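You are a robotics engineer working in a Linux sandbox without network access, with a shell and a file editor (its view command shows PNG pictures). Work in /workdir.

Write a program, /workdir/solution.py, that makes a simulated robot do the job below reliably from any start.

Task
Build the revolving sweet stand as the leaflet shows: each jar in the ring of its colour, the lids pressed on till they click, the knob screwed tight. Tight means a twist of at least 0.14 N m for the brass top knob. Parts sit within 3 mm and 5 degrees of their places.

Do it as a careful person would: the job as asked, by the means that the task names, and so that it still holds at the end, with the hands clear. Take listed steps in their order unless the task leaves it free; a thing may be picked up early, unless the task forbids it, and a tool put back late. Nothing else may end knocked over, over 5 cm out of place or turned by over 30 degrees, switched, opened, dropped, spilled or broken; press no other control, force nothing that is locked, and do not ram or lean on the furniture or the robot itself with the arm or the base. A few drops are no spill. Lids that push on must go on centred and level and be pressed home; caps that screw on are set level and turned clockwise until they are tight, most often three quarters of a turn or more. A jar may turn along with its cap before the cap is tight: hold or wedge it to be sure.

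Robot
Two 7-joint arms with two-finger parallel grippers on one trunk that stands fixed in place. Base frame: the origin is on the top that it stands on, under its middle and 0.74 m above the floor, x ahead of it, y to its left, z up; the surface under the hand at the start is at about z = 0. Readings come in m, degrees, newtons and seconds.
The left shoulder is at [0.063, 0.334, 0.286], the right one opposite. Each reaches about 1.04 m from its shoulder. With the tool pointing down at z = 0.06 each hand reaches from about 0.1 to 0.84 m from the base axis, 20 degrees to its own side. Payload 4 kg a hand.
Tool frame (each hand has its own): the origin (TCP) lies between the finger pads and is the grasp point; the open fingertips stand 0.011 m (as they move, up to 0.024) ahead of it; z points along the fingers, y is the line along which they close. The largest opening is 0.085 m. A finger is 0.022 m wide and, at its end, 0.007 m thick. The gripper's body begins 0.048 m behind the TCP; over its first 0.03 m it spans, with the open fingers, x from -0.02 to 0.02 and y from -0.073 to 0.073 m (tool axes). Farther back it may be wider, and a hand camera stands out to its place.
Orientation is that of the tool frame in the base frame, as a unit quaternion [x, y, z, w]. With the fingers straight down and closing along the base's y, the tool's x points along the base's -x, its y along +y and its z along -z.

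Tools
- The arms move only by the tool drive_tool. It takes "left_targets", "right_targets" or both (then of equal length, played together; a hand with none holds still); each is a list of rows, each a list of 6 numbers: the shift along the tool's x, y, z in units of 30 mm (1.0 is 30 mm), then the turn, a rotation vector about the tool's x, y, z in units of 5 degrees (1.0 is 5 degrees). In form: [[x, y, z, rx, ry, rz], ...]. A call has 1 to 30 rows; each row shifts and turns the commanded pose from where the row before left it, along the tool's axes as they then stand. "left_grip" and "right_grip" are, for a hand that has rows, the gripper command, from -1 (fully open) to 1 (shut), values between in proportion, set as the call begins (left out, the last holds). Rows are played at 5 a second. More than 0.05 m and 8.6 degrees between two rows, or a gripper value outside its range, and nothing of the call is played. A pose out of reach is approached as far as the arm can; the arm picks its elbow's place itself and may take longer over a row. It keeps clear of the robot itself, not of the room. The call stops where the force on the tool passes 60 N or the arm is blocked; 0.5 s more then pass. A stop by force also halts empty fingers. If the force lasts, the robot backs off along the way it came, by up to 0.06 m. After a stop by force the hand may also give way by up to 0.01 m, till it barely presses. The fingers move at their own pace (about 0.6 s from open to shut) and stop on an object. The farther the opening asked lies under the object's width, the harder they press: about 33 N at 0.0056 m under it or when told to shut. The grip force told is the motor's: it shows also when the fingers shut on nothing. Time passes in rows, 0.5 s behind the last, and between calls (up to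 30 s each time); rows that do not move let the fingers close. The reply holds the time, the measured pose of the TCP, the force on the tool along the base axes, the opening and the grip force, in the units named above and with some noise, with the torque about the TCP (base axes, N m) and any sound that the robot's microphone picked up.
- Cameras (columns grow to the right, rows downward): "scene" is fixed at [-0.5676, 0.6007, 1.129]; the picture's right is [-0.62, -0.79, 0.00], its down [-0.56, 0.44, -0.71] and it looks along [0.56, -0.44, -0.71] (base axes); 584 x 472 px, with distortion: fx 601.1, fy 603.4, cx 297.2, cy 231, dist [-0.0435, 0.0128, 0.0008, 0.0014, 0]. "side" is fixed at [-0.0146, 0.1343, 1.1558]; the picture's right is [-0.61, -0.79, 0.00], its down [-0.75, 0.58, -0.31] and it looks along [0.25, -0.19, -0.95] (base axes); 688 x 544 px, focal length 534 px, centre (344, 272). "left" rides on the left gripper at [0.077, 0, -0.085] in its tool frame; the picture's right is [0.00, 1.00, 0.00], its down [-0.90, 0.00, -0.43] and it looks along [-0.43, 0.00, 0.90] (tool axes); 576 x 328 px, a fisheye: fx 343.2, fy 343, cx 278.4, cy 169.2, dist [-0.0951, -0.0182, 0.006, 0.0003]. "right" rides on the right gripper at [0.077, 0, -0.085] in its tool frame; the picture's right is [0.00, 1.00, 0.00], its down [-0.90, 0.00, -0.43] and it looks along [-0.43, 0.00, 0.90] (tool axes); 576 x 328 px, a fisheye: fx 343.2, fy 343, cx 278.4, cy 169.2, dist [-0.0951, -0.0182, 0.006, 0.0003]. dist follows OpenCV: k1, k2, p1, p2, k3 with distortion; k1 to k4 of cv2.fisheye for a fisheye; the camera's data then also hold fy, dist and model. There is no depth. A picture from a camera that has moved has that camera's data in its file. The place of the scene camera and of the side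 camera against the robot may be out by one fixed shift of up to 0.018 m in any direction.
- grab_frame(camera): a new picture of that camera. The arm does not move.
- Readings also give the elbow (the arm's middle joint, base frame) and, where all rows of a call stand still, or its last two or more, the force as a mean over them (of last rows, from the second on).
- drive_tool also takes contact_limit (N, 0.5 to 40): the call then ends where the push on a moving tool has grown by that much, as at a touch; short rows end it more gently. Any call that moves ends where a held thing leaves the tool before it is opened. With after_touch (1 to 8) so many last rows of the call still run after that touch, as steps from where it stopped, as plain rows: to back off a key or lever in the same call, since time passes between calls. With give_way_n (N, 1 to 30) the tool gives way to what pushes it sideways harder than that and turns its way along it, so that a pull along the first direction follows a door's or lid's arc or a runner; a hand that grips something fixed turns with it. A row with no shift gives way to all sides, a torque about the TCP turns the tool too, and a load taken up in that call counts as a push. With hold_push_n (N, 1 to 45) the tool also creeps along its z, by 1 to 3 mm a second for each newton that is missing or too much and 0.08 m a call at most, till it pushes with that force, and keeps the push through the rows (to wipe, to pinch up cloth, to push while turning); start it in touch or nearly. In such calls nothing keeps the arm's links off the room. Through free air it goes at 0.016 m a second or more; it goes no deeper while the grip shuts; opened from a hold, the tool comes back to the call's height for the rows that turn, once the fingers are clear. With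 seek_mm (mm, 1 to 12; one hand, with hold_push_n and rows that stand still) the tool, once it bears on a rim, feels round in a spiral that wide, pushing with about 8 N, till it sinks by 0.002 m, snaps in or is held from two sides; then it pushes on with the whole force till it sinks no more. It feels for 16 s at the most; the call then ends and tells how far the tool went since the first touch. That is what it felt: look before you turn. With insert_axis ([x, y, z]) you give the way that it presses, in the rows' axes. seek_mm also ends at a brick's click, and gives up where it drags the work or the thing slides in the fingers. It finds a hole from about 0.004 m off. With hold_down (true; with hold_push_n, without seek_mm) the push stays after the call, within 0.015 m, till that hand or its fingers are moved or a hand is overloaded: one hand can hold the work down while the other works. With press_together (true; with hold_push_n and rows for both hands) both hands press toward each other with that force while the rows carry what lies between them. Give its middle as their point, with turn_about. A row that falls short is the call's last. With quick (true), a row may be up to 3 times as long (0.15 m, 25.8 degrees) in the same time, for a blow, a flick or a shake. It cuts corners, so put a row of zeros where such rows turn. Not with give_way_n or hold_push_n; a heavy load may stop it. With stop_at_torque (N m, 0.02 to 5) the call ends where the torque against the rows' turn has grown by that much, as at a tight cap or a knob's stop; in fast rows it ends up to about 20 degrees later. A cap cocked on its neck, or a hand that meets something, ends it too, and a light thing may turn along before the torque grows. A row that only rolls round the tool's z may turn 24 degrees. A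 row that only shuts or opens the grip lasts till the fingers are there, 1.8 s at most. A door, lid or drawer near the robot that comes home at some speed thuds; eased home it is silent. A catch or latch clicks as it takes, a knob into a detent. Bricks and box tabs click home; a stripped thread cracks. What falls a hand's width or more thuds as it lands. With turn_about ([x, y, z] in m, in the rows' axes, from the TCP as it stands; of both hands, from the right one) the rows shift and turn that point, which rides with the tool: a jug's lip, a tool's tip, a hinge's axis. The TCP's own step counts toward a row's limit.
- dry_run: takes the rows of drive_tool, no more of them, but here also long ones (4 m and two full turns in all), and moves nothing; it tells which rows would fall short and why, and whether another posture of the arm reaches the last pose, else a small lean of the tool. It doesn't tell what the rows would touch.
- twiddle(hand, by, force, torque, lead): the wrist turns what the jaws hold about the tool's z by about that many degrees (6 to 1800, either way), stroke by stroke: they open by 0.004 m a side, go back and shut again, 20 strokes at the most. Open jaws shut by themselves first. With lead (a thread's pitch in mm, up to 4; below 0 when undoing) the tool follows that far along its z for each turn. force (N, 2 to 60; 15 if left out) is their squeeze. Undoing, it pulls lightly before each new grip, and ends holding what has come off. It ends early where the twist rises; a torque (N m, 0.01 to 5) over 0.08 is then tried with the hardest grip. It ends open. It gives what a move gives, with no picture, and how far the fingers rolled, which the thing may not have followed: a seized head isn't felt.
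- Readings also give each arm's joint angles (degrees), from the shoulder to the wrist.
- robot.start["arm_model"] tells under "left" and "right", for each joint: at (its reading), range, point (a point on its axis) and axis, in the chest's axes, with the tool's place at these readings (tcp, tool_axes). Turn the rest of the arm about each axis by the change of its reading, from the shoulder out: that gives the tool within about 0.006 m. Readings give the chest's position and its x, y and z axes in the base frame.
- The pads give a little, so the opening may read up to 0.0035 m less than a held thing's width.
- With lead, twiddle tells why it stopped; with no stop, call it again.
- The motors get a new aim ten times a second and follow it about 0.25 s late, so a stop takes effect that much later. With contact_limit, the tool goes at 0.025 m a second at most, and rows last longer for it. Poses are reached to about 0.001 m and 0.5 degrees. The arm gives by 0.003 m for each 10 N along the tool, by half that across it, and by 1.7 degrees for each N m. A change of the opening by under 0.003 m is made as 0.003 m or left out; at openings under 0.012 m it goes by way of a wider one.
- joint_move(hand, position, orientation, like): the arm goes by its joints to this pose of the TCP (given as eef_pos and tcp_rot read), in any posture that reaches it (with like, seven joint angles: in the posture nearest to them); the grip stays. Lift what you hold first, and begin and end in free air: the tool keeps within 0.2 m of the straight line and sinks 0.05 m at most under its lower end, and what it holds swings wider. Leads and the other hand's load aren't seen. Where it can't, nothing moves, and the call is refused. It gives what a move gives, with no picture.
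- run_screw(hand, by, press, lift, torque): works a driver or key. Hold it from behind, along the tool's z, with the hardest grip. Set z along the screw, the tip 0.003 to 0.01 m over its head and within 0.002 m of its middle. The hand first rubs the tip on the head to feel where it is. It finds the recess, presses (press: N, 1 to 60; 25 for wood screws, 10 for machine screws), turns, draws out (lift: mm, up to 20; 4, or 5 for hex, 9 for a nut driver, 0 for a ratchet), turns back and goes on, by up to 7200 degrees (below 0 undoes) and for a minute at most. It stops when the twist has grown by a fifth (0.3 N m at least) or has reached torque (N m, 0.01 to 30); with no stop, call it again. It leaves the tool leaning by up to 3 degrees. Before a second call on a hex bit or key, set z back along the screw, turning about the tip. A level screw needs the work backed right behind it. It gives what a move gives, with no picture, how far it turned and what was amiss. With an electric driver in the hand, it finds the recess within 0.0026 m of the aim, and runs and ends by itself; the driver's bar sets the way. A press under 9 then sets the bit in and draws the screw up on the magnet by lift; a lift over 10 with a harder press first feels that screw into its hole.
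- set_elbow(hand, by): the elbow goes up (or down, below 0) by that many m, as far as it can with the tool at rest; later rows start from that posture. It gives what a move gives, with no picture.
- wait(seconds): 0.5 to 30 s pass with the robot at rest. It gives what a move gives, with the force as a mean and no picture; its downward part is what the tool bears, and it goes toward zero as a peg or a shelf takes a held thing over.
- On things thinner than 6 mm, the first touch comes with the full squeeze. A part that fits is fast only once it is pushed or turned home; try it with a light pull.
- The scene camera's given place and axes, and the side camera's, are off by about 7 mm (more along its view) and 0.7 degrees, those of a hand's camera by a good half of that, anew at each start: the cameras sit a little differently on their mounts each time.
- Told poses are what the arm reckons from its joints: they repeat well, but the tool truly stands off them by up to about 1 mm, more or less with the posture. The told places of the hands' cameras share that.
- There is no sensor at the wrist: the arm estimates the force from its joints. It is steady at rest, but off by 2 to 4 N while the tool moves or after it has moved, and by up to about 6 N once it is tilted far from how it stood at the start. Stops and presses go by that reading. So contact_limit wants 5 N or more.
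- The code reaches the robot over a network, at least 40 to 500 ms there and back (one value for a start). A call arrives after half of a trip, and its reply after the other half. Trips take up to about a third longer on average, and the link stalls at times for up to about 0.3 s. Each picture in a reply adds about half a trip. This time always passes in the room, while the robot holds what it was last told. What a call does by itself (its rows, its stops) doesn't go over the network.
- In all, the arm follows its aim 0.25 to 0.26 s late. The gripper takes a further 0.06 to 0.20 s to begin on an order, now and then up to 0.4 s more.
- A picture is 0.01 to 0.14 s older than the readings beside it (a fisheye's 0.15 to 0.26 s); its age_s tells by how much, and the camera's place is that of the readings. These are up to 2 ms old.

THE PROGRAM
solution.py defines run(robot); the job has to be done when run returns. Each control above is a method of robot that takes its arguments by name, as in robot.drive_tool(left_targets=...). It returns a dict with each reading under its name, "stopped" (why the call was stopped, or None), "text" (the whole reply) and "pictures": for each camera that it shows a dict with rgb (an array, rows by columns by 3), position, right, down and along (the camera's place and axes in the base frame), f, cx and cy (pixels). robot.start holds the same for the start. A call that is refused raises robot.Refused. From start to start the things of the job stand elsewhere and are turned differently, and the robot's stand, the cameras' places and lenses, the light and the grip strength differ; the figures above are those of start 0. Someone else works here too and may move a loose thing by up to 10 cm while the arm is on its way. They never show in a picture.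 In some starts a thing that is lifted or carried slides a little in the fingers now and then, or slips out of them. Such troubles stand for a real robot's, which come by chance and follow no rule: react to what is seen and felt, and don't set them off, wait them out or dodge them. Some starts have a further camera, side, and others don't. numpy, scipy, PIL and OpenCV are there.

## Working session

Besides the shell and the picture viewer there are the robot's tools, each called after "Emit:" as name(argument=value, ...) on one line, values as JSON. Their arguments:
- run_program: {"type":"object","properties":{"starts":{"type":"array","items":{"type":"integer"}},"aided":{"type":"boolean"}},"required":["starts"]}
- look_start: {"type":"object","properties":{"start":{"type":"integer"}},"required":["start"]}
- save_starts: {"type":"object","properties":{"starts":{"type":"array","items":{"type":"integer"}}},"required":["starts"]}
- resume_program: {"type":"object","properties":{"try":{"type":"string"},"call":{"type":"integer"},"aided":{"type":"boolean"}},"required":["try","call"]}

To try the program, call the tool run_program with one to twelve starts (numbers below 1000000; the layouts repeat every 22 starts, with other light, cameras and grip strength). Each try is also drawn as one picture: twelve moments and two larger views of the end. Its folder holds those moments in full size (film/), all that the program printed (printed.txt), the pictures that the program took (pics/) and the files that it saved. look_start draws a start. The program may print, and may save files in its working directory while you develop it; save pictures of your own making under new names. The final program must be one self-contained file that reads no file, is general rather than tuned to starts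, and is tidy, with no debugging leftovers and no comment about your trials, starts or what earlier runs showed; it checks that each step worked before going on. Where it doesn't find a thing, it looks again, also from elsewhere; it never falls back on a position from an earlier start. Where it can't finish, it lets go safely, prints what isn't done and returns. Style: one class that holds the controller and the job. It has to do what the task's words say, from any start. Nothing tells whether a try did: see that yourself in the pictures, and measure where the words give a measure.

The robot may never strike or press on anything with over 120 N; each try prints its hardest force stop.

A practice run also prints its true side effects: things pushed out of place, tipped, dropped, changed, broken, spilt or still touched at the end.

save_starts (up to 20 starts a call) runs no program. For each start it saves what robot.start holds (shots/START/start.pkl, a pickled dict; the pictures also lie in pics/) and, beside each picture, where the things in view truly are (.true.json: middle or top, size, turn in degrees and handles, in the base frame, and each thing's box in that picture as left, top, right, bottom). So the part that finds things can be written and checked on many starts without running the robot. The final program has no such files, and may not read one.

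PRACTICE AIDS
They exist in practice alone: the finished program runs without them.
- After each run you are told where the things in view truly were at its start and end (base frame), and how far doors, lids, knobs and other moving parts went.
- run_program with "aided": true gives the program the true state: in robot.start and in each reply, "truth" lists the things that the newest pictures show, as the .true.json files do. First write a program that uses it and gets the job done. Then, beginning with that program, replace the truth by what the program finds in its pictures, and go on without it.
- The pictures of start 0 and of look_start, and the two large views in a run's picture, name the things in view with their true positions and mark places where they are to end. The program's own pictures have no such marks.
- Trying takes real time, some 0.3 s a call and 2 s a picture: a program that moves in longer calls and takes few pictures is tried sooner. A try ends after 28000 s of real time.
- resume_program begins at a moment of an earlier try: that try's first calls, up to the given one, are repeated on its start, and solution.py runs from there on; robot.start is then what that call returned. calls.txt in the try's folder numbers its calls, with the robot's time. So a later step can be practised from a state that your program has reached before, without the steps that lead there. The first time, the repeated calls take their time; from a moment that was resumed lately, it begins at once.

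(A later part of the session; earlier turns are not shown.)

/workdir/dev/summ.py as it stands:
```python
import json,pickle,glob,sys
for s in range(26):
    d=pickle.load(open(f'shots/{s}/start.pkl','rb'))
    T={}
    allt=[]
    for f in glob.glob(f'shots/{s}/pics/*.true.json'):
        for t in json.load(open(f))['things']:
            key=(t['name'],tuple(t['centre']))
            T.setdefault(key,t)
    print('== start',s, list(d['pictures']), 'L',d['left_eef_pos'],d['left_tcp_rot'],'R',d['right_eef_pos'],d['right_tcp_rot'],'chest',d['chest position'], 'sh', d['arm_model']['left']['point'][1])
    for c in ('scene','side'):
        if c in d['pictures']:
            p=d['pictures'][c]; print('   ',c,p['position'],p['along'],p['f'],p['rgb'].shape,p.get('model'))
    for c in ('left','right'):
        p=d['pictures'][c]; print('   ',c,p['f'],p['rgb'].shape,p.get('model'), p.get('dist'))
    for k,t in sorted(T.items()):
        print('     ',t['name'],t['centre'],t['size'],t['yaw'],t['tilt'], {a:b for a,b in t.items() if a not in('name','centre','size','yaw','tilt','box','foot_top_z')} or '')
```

```bash
cd /workdir; cat > dev/mont.py <<'E'
import pickle,sys,numpy as np,cv2
def mont(ims,cols,out):
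    h=max(i.shape[0] for i in ims); w=max(i.shape[1] for i in ims)
    rows=(len(ims)+cols-1)//cols
    M=np.zeros((rows*h,cols*w,3),np.uint8)
    for k,i in enumerate(ims):
        M[k//cols*h:k//cols*h+i.shape[0],k%cols*w:k%cols*w+i.shape[1]]=i
    cv2.imwrite(out,M[:,:,::-1])
if __name__=='__main__':
    for n,rg in enumerate([range(0,9),range(9,18),range(18,26)]):
        ims=[]
        for s in rg:
            d=pickle.load(open(f'shots/{s}/start.pkl','rb'))
            im=d['pictures']['scene']['rgb'].copy()
            cv2.putText(im,str(s),(5,25),0,0.9,(255,255,0),2)
            ims.append(im)
        mont(ims,3,f'v/scene{n}.png')
E
python3 dev/mont.py; python3 dev/summ.py > dev/summ.txt; grep -E "==" dev/summ.txt | cut -c1-60 | tail -15;  grep -E "^    (left|right)" dev/summ.txt | sort | uniq -c
```

```text
== start 11 ['scene', 'right', 'left', 'side'] L [0.4418, 0.
== start 12 ['scene', 'right', 'left', 'side'] L [0.4098, 0.
== start 13 ['scene', 'right', 'left', 'side'] L [0.4498, 0.
== start 14 ['scene', 'right', 'left', 'side'] L [0.3688, 0.
== start 15 ['scene', 'right', 'left', 'side'] L [0.5012, 0.
== start 16 ['scene', 'right', 'left', 'side'] L [0.5622, 0.
== start 17 ['scene', 'right', 'left', 'side'] L [0.4528, 0.
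== start 18 ['scene', 'right', 'left', 'side'] L [0.3719, -0
== start 19 ['scene', 'right', 'left', 'side'] L [0.5388, 0.
== start 20 ['scene', 'right', 'left', 'side'] L [0.5026, 0.
== start 21 ['scene', 'right', 'left', 'side'] L [0.443, 0.1
== start 22 ['scene', 'right', 'left', 'side'] L [0.4529, -0
== start 23 ['scene', 'right', 'left', 'side'] L [0.5395, 0.
== start 24 ['scene', 'right', 'left', 'side'] L [0.5415, 0.
== start 25 ['scene', 'right', 'left', 'side'] L [0.3756, -0
     26     left 343.2 (328, 576, 3) fisheye [-0.0951 -0.0182  0.006   0.0003]
     26     right 343.2 (328, 576, 3) fisheye [-0.0951 -0.0182  0.006   0.0003]
```

View /workdir/v/scene0.png

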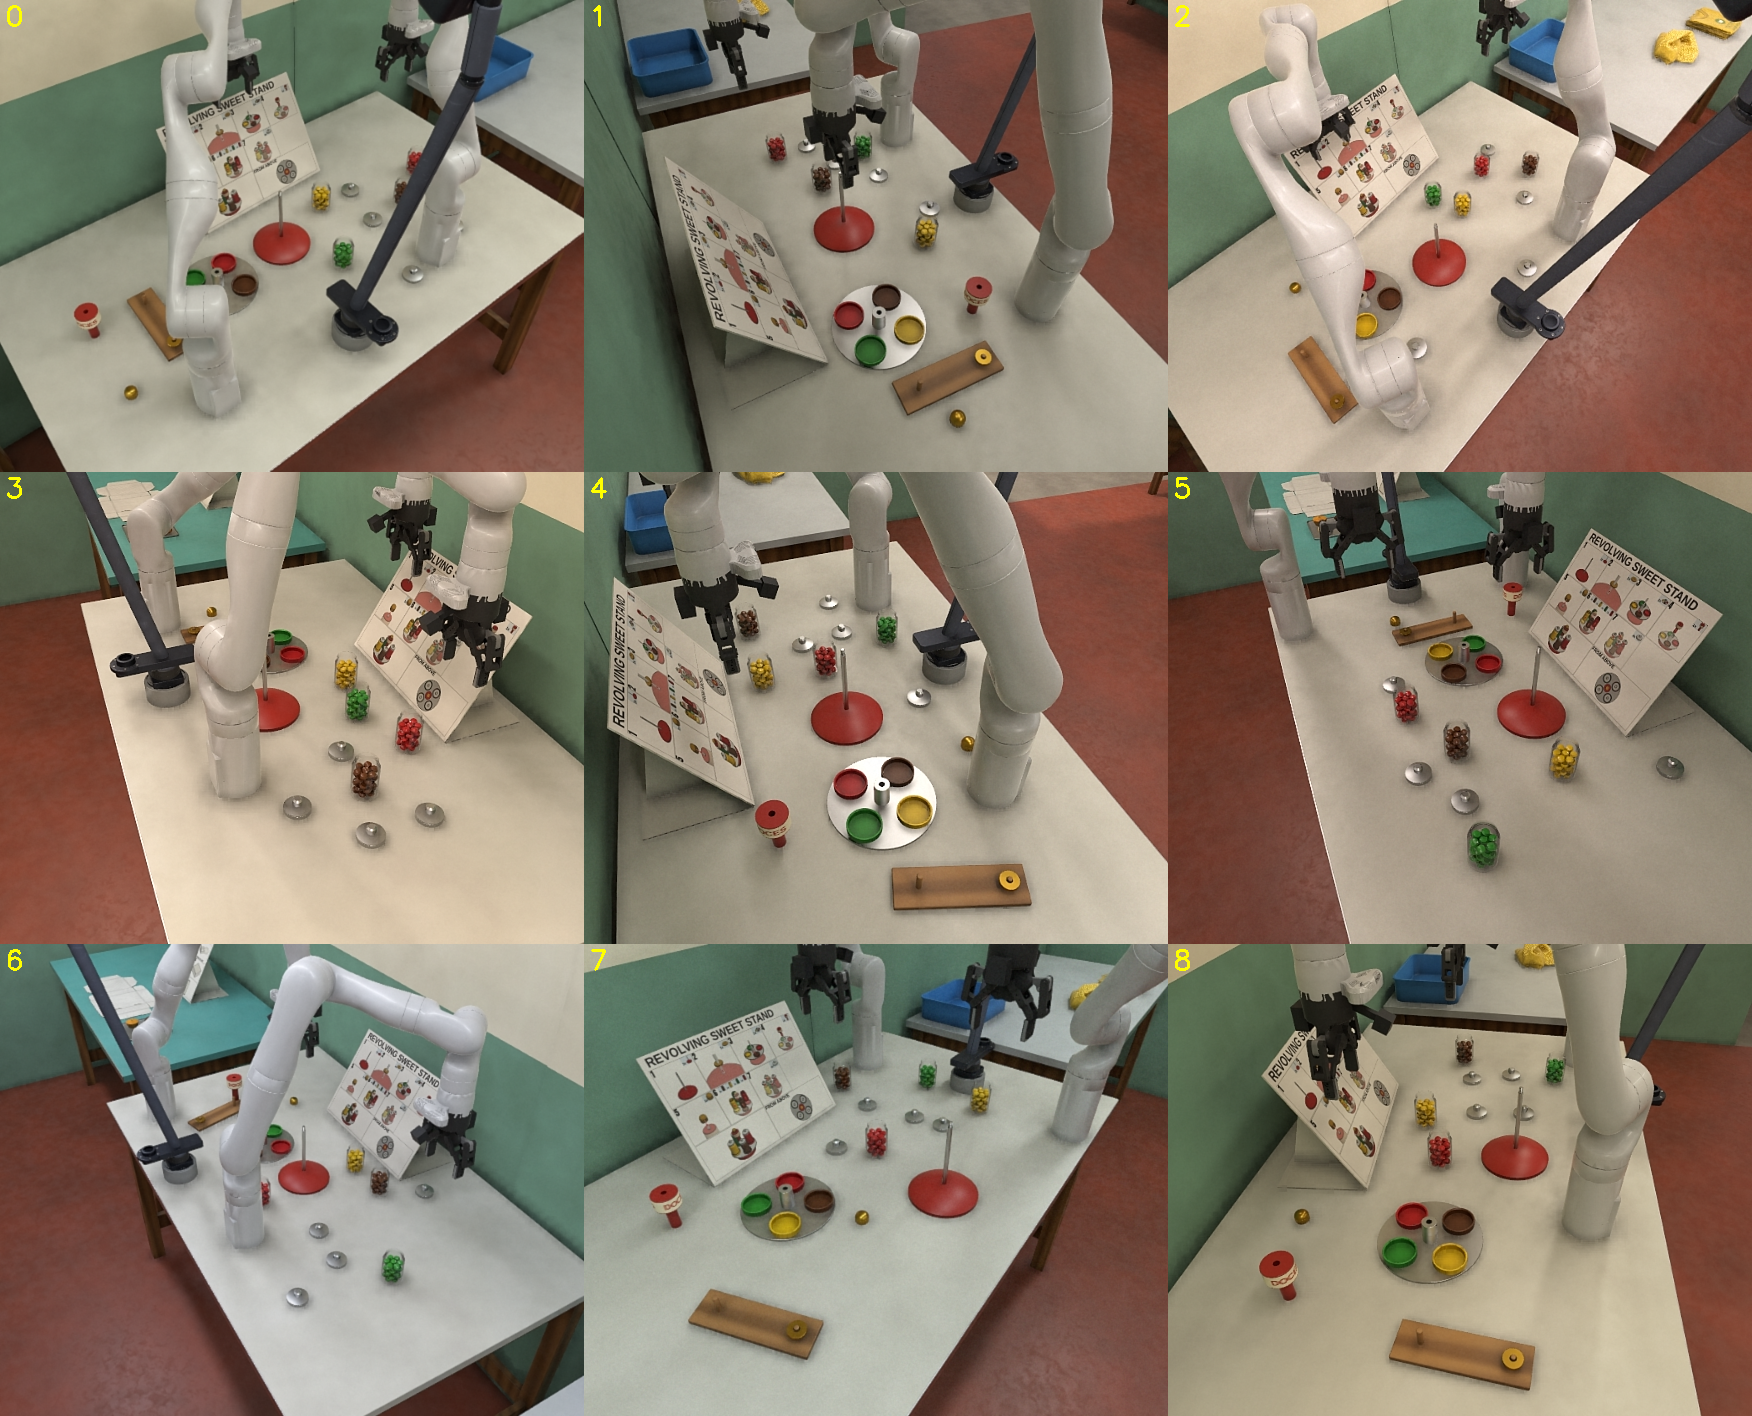

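View /workdir/v/scene1.png

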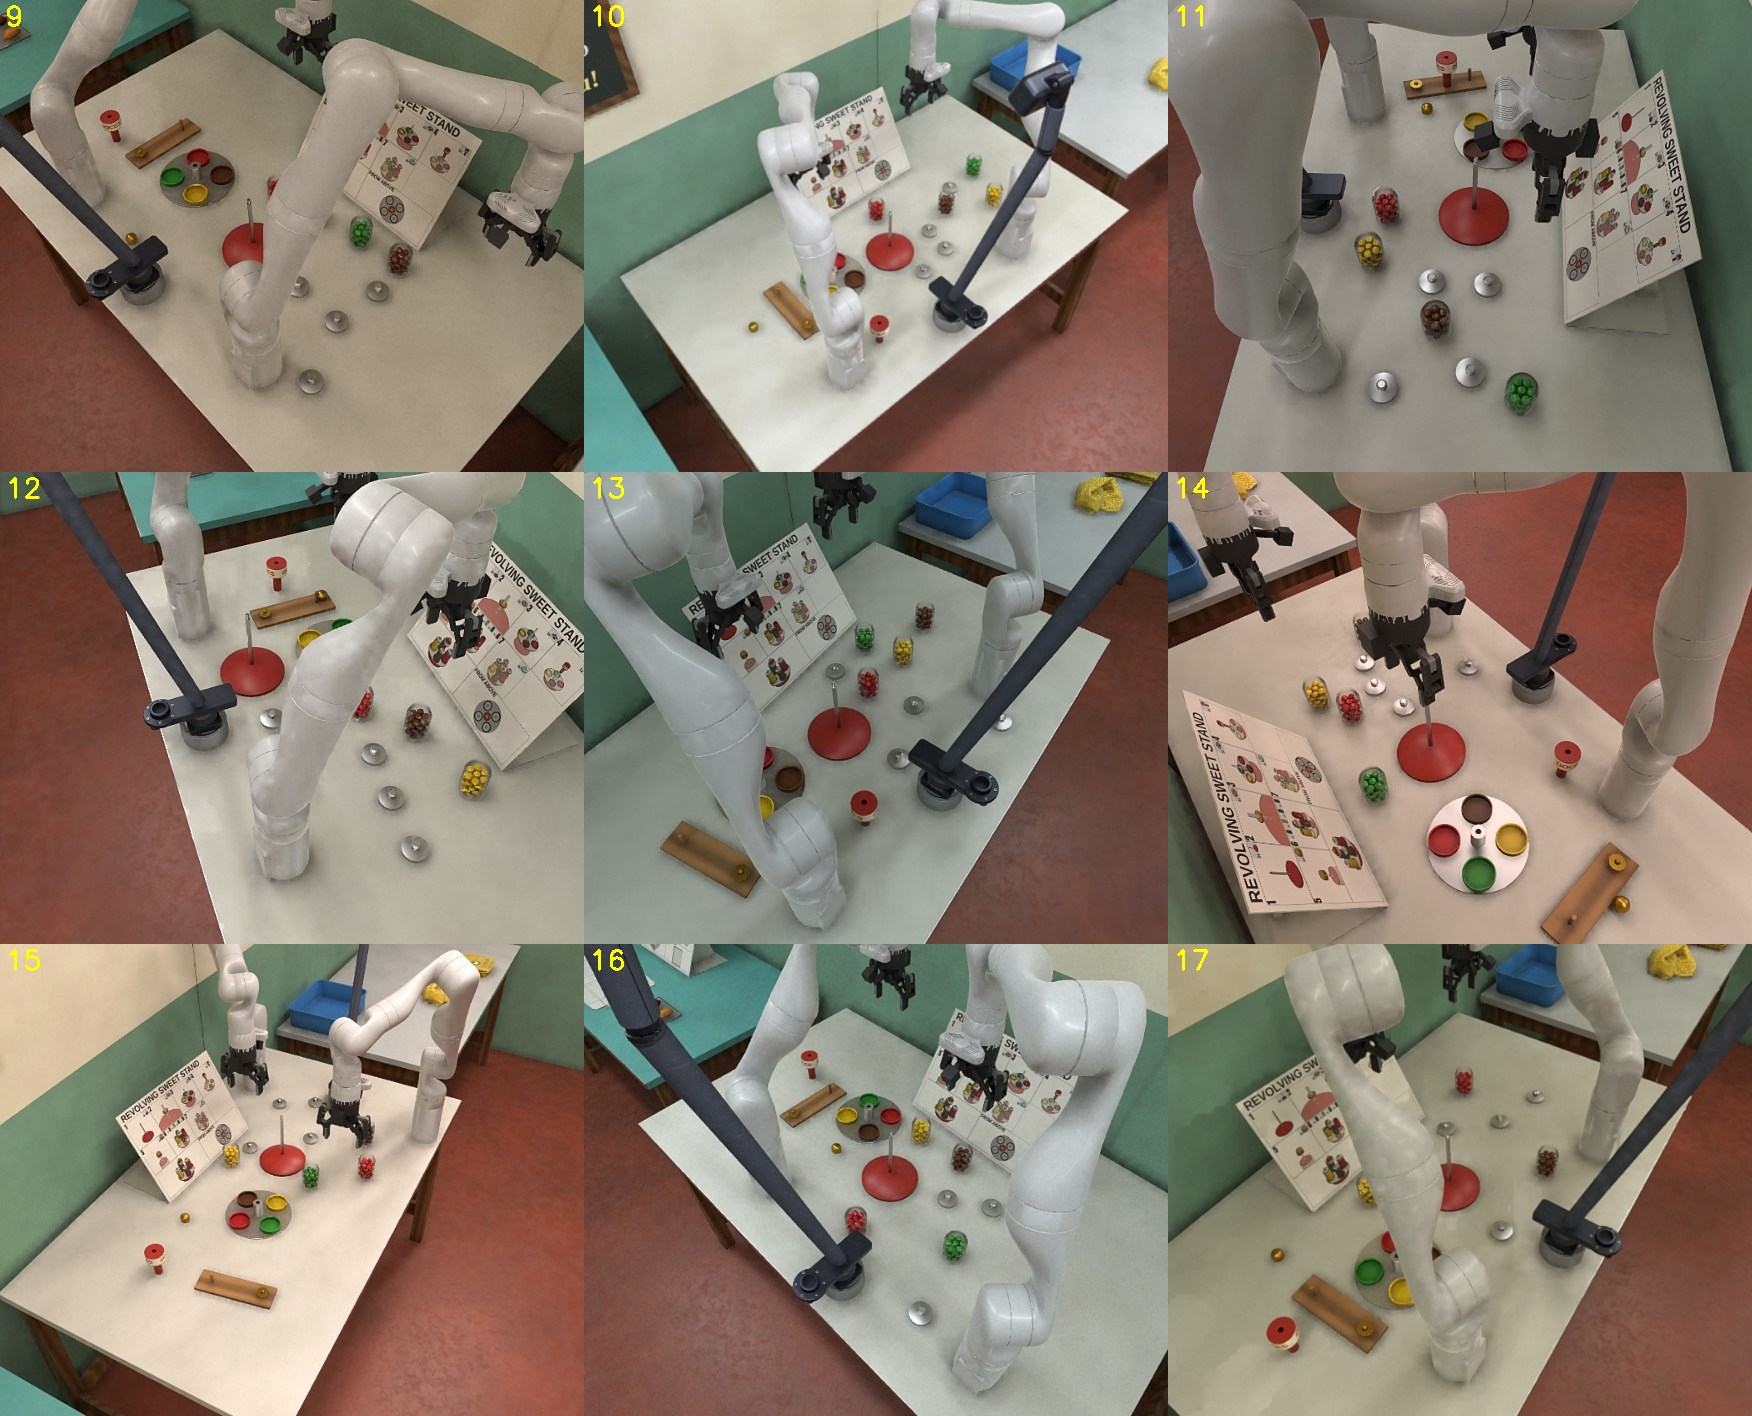

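View /workdir/v/scene2.png

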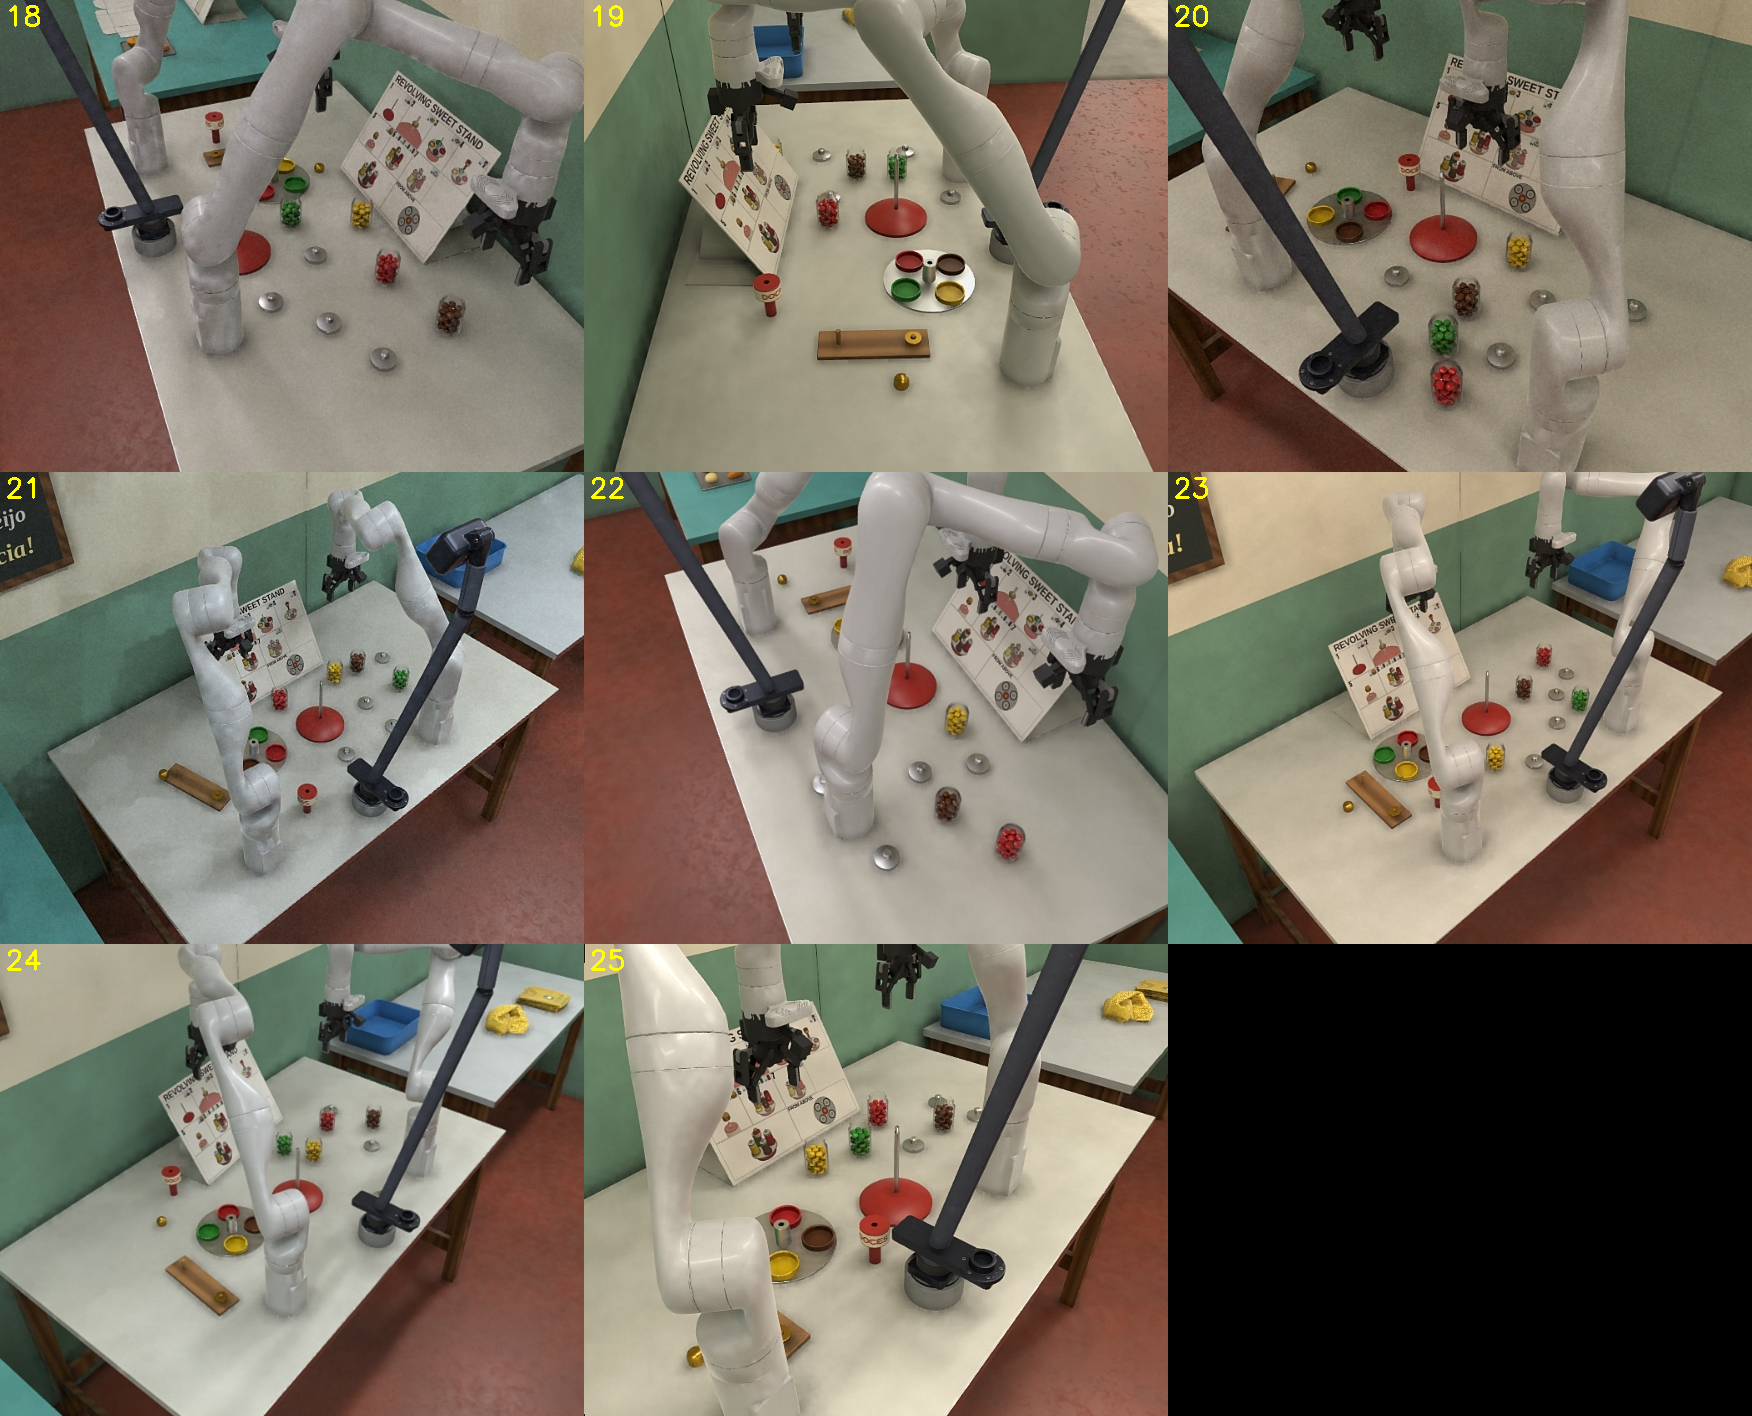

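```bash
cd /workdir; cat > dev/truth.py <<'E'
import json,glob
def truth(s):
    T={}
    for f in sorted(glob.glob(f'/workdir/shots/{s}/pics/*.true.json')):
        for t in json.load(open(f))['things']:
            T.setdefault((t['name'],tuple(t['centre'])),t)
    return list(T.values())
E
cat > dev/plan.py <<'E'
import sys; sys.path.insert(0,'dev')
from truth import truth
from mont import mont
import numpy as np,cv2,pickle
ims=[]
S=280
def P(x,y): return (int(225-y*S),int(300-x*S))
for s in range(22):
    im=np.full((350,450,3),235,np.uint8)
    d=pickle.load(open(f'shots/{s}/start.pkl','rb'))
    for y in(.33,-.33): cv2.circle(im,P(.06,y),int(.05*S),(120,120,120),-1)
    cv2.circle(im,P(0,0),int(.05*S),(40,40,60),-1)
    for h in('left','right'):
        p=d[h+'_eef_pos']; cv2.drawMarker(im,P(p[0],p[1]),(0,0,255),cv2.MARKER_CROSS,10)
    for t in truth(s):
        n=t['name'];c=t['centre'];z=t['size']
        col={'red':(220,0,0),'gre':(0,160,0),'yel':(220,200,0),'bro':(110,60,20)}.get(n[:3],(90,90,90))
        if 'foot' in n: col=(200,60,60)
        if 'sign' in n: col=(255,0,255)
        if 'brass' in n: col=(200,140,0)
        if 'leaflet' in n or 'board' in n:
            a=np.radians(t['yaw']);R=np.array([[np.cos(a),-np.sin(a)],[np.sin(a),np.cos(a)]])
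            pts=[P(*(np.array(c[:2])+R@np.array([i*z[0]/2,j*z[1]/2]))) for i,j in((1,1),(1,-1),(-1,-1),(-1,1))]
            cv2.polylines(im,[np.array(pts)],True,(0,0,0),1)
        else: cv2.circle(im,P(*c[:2]),int(z[0]/2*S),col,-1 if 'turn' not in n and 'lid' not in n else 2)
    cv2.putText(im,str(s),(5,25),0,0.8,(0,0,0),2); cv2.rectangle(im,(0,0),(449,349),(0,0,0))
    ims.append(im)
mont(ims[:12],4,'v/plan0.png');mont(ims[12:],4,'v/plan1.png')
E
python3 dev/plan.py; grep -E "==|sign|washer|board|leaflet" dev/summ.txt | cut -c1-100 | sed -n 50,130p; python3 - <<'E'
import sys; sys.path.insert(0,'/workdir/dev')
from truth import truth
names={}
for s in range(26):
    for t in truth(s): names.setdefault(t['name'],set()).add((tuple(t['size']),tuple(t['foot_top_z']),t['tilt']))
for k,v in names.items(): print(k,v)
print([ (s,len(truth(s))) for s in range(26)])
E
```

```text
      peg board [0.249, 0.425, 0.023] [0.066, 0.21, 0.045] -75.0 0 
      sweet stand leaflet [0.615, -0.033, 0.133] [0.42, 0.193, 0.265] -94.0 0 
      sweet stand sign [0.254, 0.418, 0.053] [0.052, 0.052, 0.085] -166.0 0 
== start 12 ['scene', 'right', 'left', 'side'] L [0.4098, 0.208, 0.2774] [0.0, 1.0, 0.0, 0.0] R [0.4
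      brass thrust washer [0.235, 0.29, 0.02] [0.032, 0.03, 0.004] -90.0 0 
      peg board [0.31, 0.29, 0.023] [0.066, 0.21, 0.045] -90.0 0 
      sweet stand leaflet [0.634, -0.107, 0.133] [0.42, 0.193, 0.265] -90.0 0 
      sweet stand sign [0.303, 0.387, 0.043] [0.052, 0.052, 0.085] 172.0 0 
== start 13 ['scene', 'right', 'left', 'side'] L [0.4498, 0.0943, 0.2578] [-0.001, 1.0, 0.0, 0.0] R 
      brass thrust washer [0.203, 0.381, 0.02] [0.032, 0.03, 0.004] -80.0 0 
      peg board [0.277, 0.395, 0.023] [0.066, 0.21, 0.045] -80.0 0 
      sweet stand leaflet [0.572, -0.111, 0.133] [0.42, 0.193, 0.265] -86.0 0 
      sweet stand sign [0.085, 0.153, 0.043] [0.052, 0.052, 0.085] 54.0 0 
== start 14 ['scene', 'right', 'left', 'side'] L [0.3688, 0.0746, 0.3521] [-0.001, 1.0, 0.0, 0.0] R 
      brass thrust washer [0.176, 0.413, 0.02] [0.032, 0.03, 0.004] -82.0 0 
      sweet stand leaflet [0.62, -0.001, 0.133] [0.42, 0.193, 0.265] -96.0 0 
      sweet stand sign [0.114, 0.212, 0.043] [0.052, 0.052, 0.085] 63.0 0 
== start 15 ['scene', 'right', 'left', 'side'] L [0.5012, 0.2096, 0.2599] [0.0, 1.0, 0.0, 0.0] R [0.
      brass thrust washer [0.889, 0.168, 0.02] [0.032, 0.03, 0.004] -171.0 0 
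      sweet stand leaflet [0.504, -0.328, 0.133] [0.42, 0.193, 0.265] 176.0 0 
      sweet stand sign [0.944, -0.122, 0.043] [0.052, 0.052, 0.085] 137.0 0 
== start 16 ['scene', 'right', 'left', 'side'] L [0.5622, 0.3894, 0.2876] [0.0, 1.0, 0.0, 0.0] R [0.
      brass thrust washer [0.251, 0.481, 0.02] [0.032, 0.03, 0.004] -91.0 0 
      peg board [0.326, 0.479, 0.023] [0.066, 0.21, 0.045] -91.0 0 
      sweet stand leaflet [0.621, 0.051, 0.133] [0.42, 0.193, 0.265] -92.0 0 
      sweet stand sign [0.407, 0.583, 0.043] [0.052, 0.052, 0.085] -7.0 0 
== start 17 ['scene', 'right', 'left', 'side'] L [0.4528, 0.0811, 0.3328] [0.0, 1.0, -0.001, 0.001] 
      brass thrust washer [0.235, 0.39, 0.02] [0.032, 0.03, 0.004] -90.0 0 
      sweet stand leaflet [0.623, 0.026, 0.133] [0.42, 0.193, 0.265] -93.0 0 
      sweet stand sign [0.334, 0.494, 0.043] [0.052, 0.052, 0.085] -91.0 0 
== start 18 ['scene', 'right', 'left', 'side'] L [0.3719, -0.0552, 0.3373] [0.0, 1.0, 0.0, 0.0] R [0
      brass thrust washer [0.236, 0.287, 0.02] [0.032, 0.03, 0.004] -91.0 0 
      sweet stand leaflet [0.639, -0.093, 0.133] [0.42, 0.193, 0.265] -89.0 0 
      sweet stand sign [0.263, 0.377, 0.043] [0.052, 0.052, 0.085] -16.0 0 
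== start 19 ['scene', 'right', 'left', 'side'] L [0.5388, 0.0707, 0.3246] [-0.001, 1.0, 0.0, 0.0] R 
      brass thrust washer [0.256, 0.261, 0.02] [0.032, 0.03, 0.004] -93.0 0 
      peg board [0.331, 0.257, 0.023] [0.066, 0.21, 0.045] -93.0 0 
      sweet stand leaflet [0.604, -0.145, 0.133] [0.42, 0.193, 0.265] -96.0 0 
      sweet stand sign [0.53, 0.154, 0.043] [0.052, 0.052, 0.085] 137.0 0 
== start 20 ['scene', 'right', 'left', 'side'] L [0.5026, 0.4384, 0.2987] [0.0, 1.0, 0.0, 0.0] R [0.
      brass thrust washer [0.126, 0.495, 0.02] [0.032, 0.03, 0.004] -69.0 0 
      peg board [0.196, 0.522, 0.023] [0.066, 0.21, 0.045] -69.0 0 
      sweet stand leaflet [0.612, 0.109, 0.133] [0.42, 0.193, 0.265] -91.0 0 
      sweet stand sign [0.458, 0.279, 0.043] [0.052, 0.052, 0.085] 57.0 0 
== start 21 ['scene', 'right', 'left', 'side'] L [0.443, 0.1213, 0.2913] [-0.001, 1.0, 0.001, 0.0] R
      brass thrust washer [0.282, 0.309, 0.02] [0.032, 0.03, 0.004] -73.0 0 
      peg board [0.354, 0.331, 0.023] [0.066, 0.21, 0.045] -73.0 0 
      sweet stand leaflet [0.606, -0.086, 0.133] [0.42, 0.193, 0.265] -90.0 0 
      sweet stand sign [0.093, 0.148, 0.043] [0.052, 0.052, 0.085] 84.0 0 
== start 22 ['scene', 'right', 'left', 'side'] L [0.4529, -0.0826, 0.2774] [0.0, 1.0, 0.001, 0.001] 
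      brass thrust washer [0.222, 0.337, 0.02] [0.032, 0.03, 0.004] -91.0 0 
      sweet stand leaflet [0.578, -0.096, 0.133] [0.42, 0.193, 0.265] -88.0 0 
      sweet stand sign [0.362, 0.467, 0.043] [0.052, 0.052, 0.085] 138.0 0 
== start 23 ['scene', 'right', 'left', 'side'] L [0.5395, 0.0663, 0.3355] [-0.001, 1.0, 0.0, -0.001]
      brass thrust washer [0.243, 0.389, 0.02] [0.032, 0.03, 0.004] -92.0 0 
      sweet stand leaflet [0.616, 0.056, 0.133] [0.42, 0.193, 0.265] -88.0 0 
      sweet stand sign [0.193, 0.282, 0.043] [0.052, 0.052, 0.085] -143.0 0 
== start 24 ['scene', 'right', 'left', 'side'] L [0.5415, 0.0452, 0.3433] [0.0, 1.0, 0.0, 0.0] R [0.
      brass thrust washer [0.178, 0.428, 0.02] [0.032, 0.03, 0.004] -96.0 0 
      sweet stand leaflet [0.62, -0.069, 0.133] [0.42, 0.193, 0.265] -84.0 0 
      sweet stand sign [0.561, 0.215, 0.043] [0.052, 0.052, 0.085] -22.0 0 
== start 25 ['scene', 'right', 'left', 'side'] L [0.3756, -0.022, 0.2479] [-0.001, 1.0, -0.001, 0.0]
      brass thrust washer [0.121, 0.235, 0.02] [0.032, 0.03, 0.004] -90.0 0 
      peg board [0.196, 0.236, 0.023] [0.066, 0.21, 0.045] -90.0 0 
      sweet stand leaflet [0.585, -0.175, 0.133] [0.42, 0.193, 0.265] -90.0 0 
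      sweet stand sign [0.118, 0.012, 0.043] [0.052, 0.052, 0.085] 120.0 0 
sweet stand foot {((0.15, 0.15, 0.182), (0.0, 0.182), 0)}
brass thrust washer {((0.032, 0.03, 0.004), (0.018, 0.022), 0)}
sweet stand turntable {((0.196, 0.196, 0.05), (0.0, 0.05), 0)}
red sweet jar {((0.053, 0.053, 0.082), (0.0, 0.082), 0)}
green sweet jar {((0.053, 0.053, 0.082), (0.0, 0.082), 0)}
yellow sweet jar {((0.053, 0.053, 0.082), (0.0, 0.082), 0)}
brown sweet jar {((0.053, 0.053, 0.082), (0.0, 0.082), 0)}
sweet stand sign {((0.052, 0.052, 0.085), (0.0, 0.085), 0), ((0.052, 0.052, 0.085), (0.01, 0.095), 0)}
sweet jar lid {((0.052, 0.052, 0.028), (0.0, 0.028), 0)}
brass top knob {((0.028, 0.028, 0.022), (0.0, 0.022), 0), ((0.028, 0.028, 0.022), (0.0, 0.031), 24), ((0.028, 0.028, 0.022), (0.01, 0.032), 0)}
sweet stand leaflet {((0.42, 0.193, 0.265), (0.0, 0.265), 0)}
peg board {((0.066, 0.21, 0.045), (0.0, 0.045), 0)}
[(0, 14), (1, 15), (2, 14), (3, 14), (4, 14), (5, 15), (6, 14), (7, 14), (8, 14), (9, 14), (10, 15), (11, 15), (12, 15), (13, 15), (14, 14), (15, 14), (16, 15), (17, 14), (18, 14), (19, 15), (20, 15), (21, 15), (22, 14), (23, 14), (24, 14), (25, 15)]
```

View /workdir/v/plan0.png

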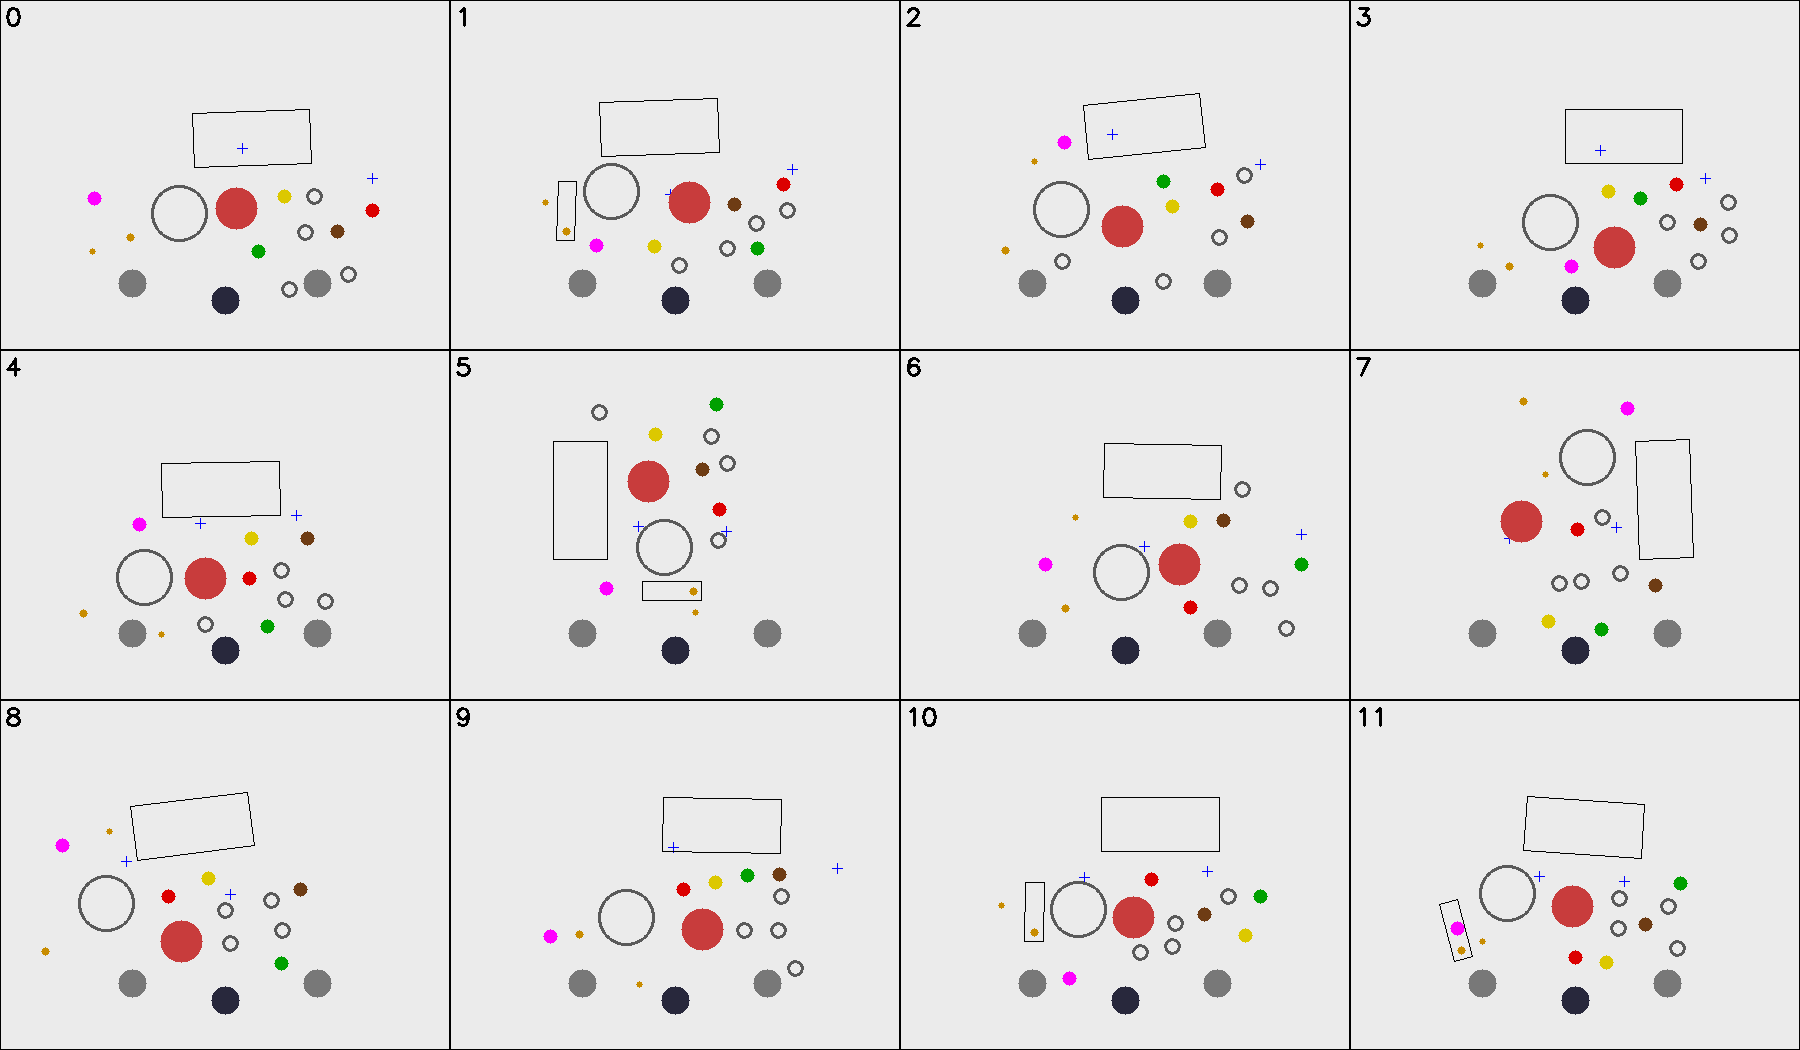

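View /workdir/v/plan1.png

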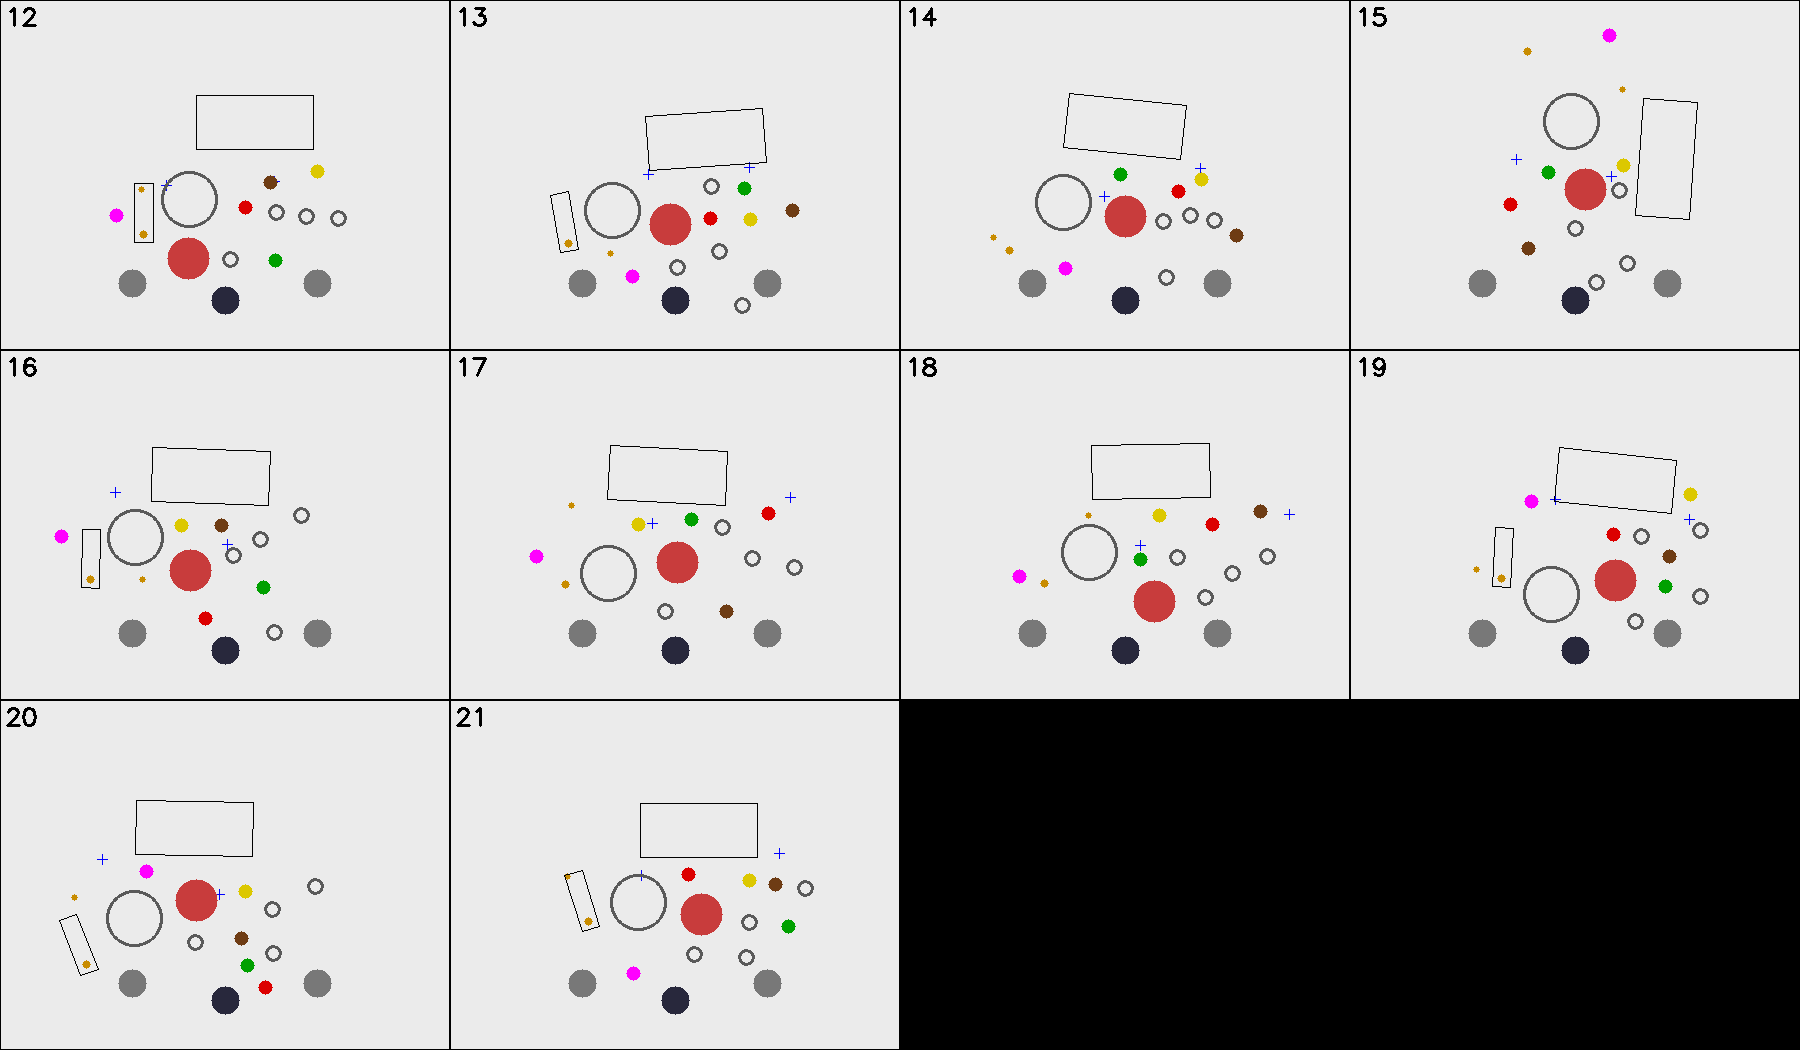

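```bash
cd /workdir; cat > dev/base0.py <<'E'
import numpy as np, time, os
from scipy.spatial.transform import Rotation as Rot
def toolR(yaw, tilt):
    # yaw 0, tilt 0: fingers down, tool x = -base x ; tilt>0 points fingers toward heading
    return (Rot.from_euler('z',yaw,degrees=True)*Rot.from_euler('y',-tilt,degrees=True)).as_matrix()@np.diag([-1.,1,-1])
class B:
    def __init__(s,robot):
        s.r=robot; s.o=robot.start
    def pose(s,h): return np.array(s.o[h+'_eef_pos']),Rot.from_quat(s.o[h+'_tcp_rot']).as_matrix()
    def move(s,h,p,R=None,step=0.04,astep=7,**kw):
        p0,R0=s.pose(h); p=np.array(p,float)
        if R is None: R=R0
        w=Rot.from_matrix(R0.T@R).as_rotvec()
        n=max(1,int(np.ceil(max(np.linalg.norm(p-p0)/step,np.degrees(np.linalg.norm(w))/astep))))
        rows=[]
        for i in range(n):
            Ri=R0@Rot.from_rotvec(w*i/n).as_matrix()
            rows.append([*(Ri.T@(p-p0)/n/0.03),*(np.degrees(w)/n/5)])
        for i in range(0,n,30):
            s.o=s.r.drive_tool(**{h+'_targets':[[float(v) for v in r] for r in rows[i:i+30]]},**kw)
        q,Q=s.pose(h)
        print(h,'move',np.round(p,4),'err mm',np.round((q-p)*1000,1),'deg',round(np.degrees(Rot.from_matrix(Q.T@R).magnitude()),2),s.o['stopped'],s.o[h+'_joint angles'],s.o[h+'_force'],'t',s.o['clock'],list(s.o.get('pictures',{})))
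        return s.o
    def look(s,h,campos,R):
        s.move(h,np.array(campos)-R@np.array([0.077,0,-0.085]),R)
        return s.r.grab_frame(camera=h)
E
cat dev/base0.py - > solution.py <<'E'
def run(robot):
    b=B(robot)
    print(os.getcwd(), os.listdir('.'), [a for a in dir(robot)])
    o=b.move('left',[0.36,-0.09,0.36])
    print(o['text']); print(o.keys())
    R=toolR(0,30)
    n=np.array([-0.83,0,0.56]); up=np.array([0.45,0,0.89]); c=np.array([0.55,-0.096,0.133])
    o=b.look('left',c+0.33*n+0.02*up,R)
    print(o['text']); print(o.keys())
    for u in (0.06,-0.04):
      for y in (0.14,0.045,-0.05,-0.145):
        b.look('left',c+0.165*n+u*up+[0,y*(1 if u>0 else -1),0],R)
    o=robot.dry_run(left_targets=[[0,0,-3,0,0,0],[0,0,30,0,0,0]])
    print(o)
E
```

```text
(no output)
```

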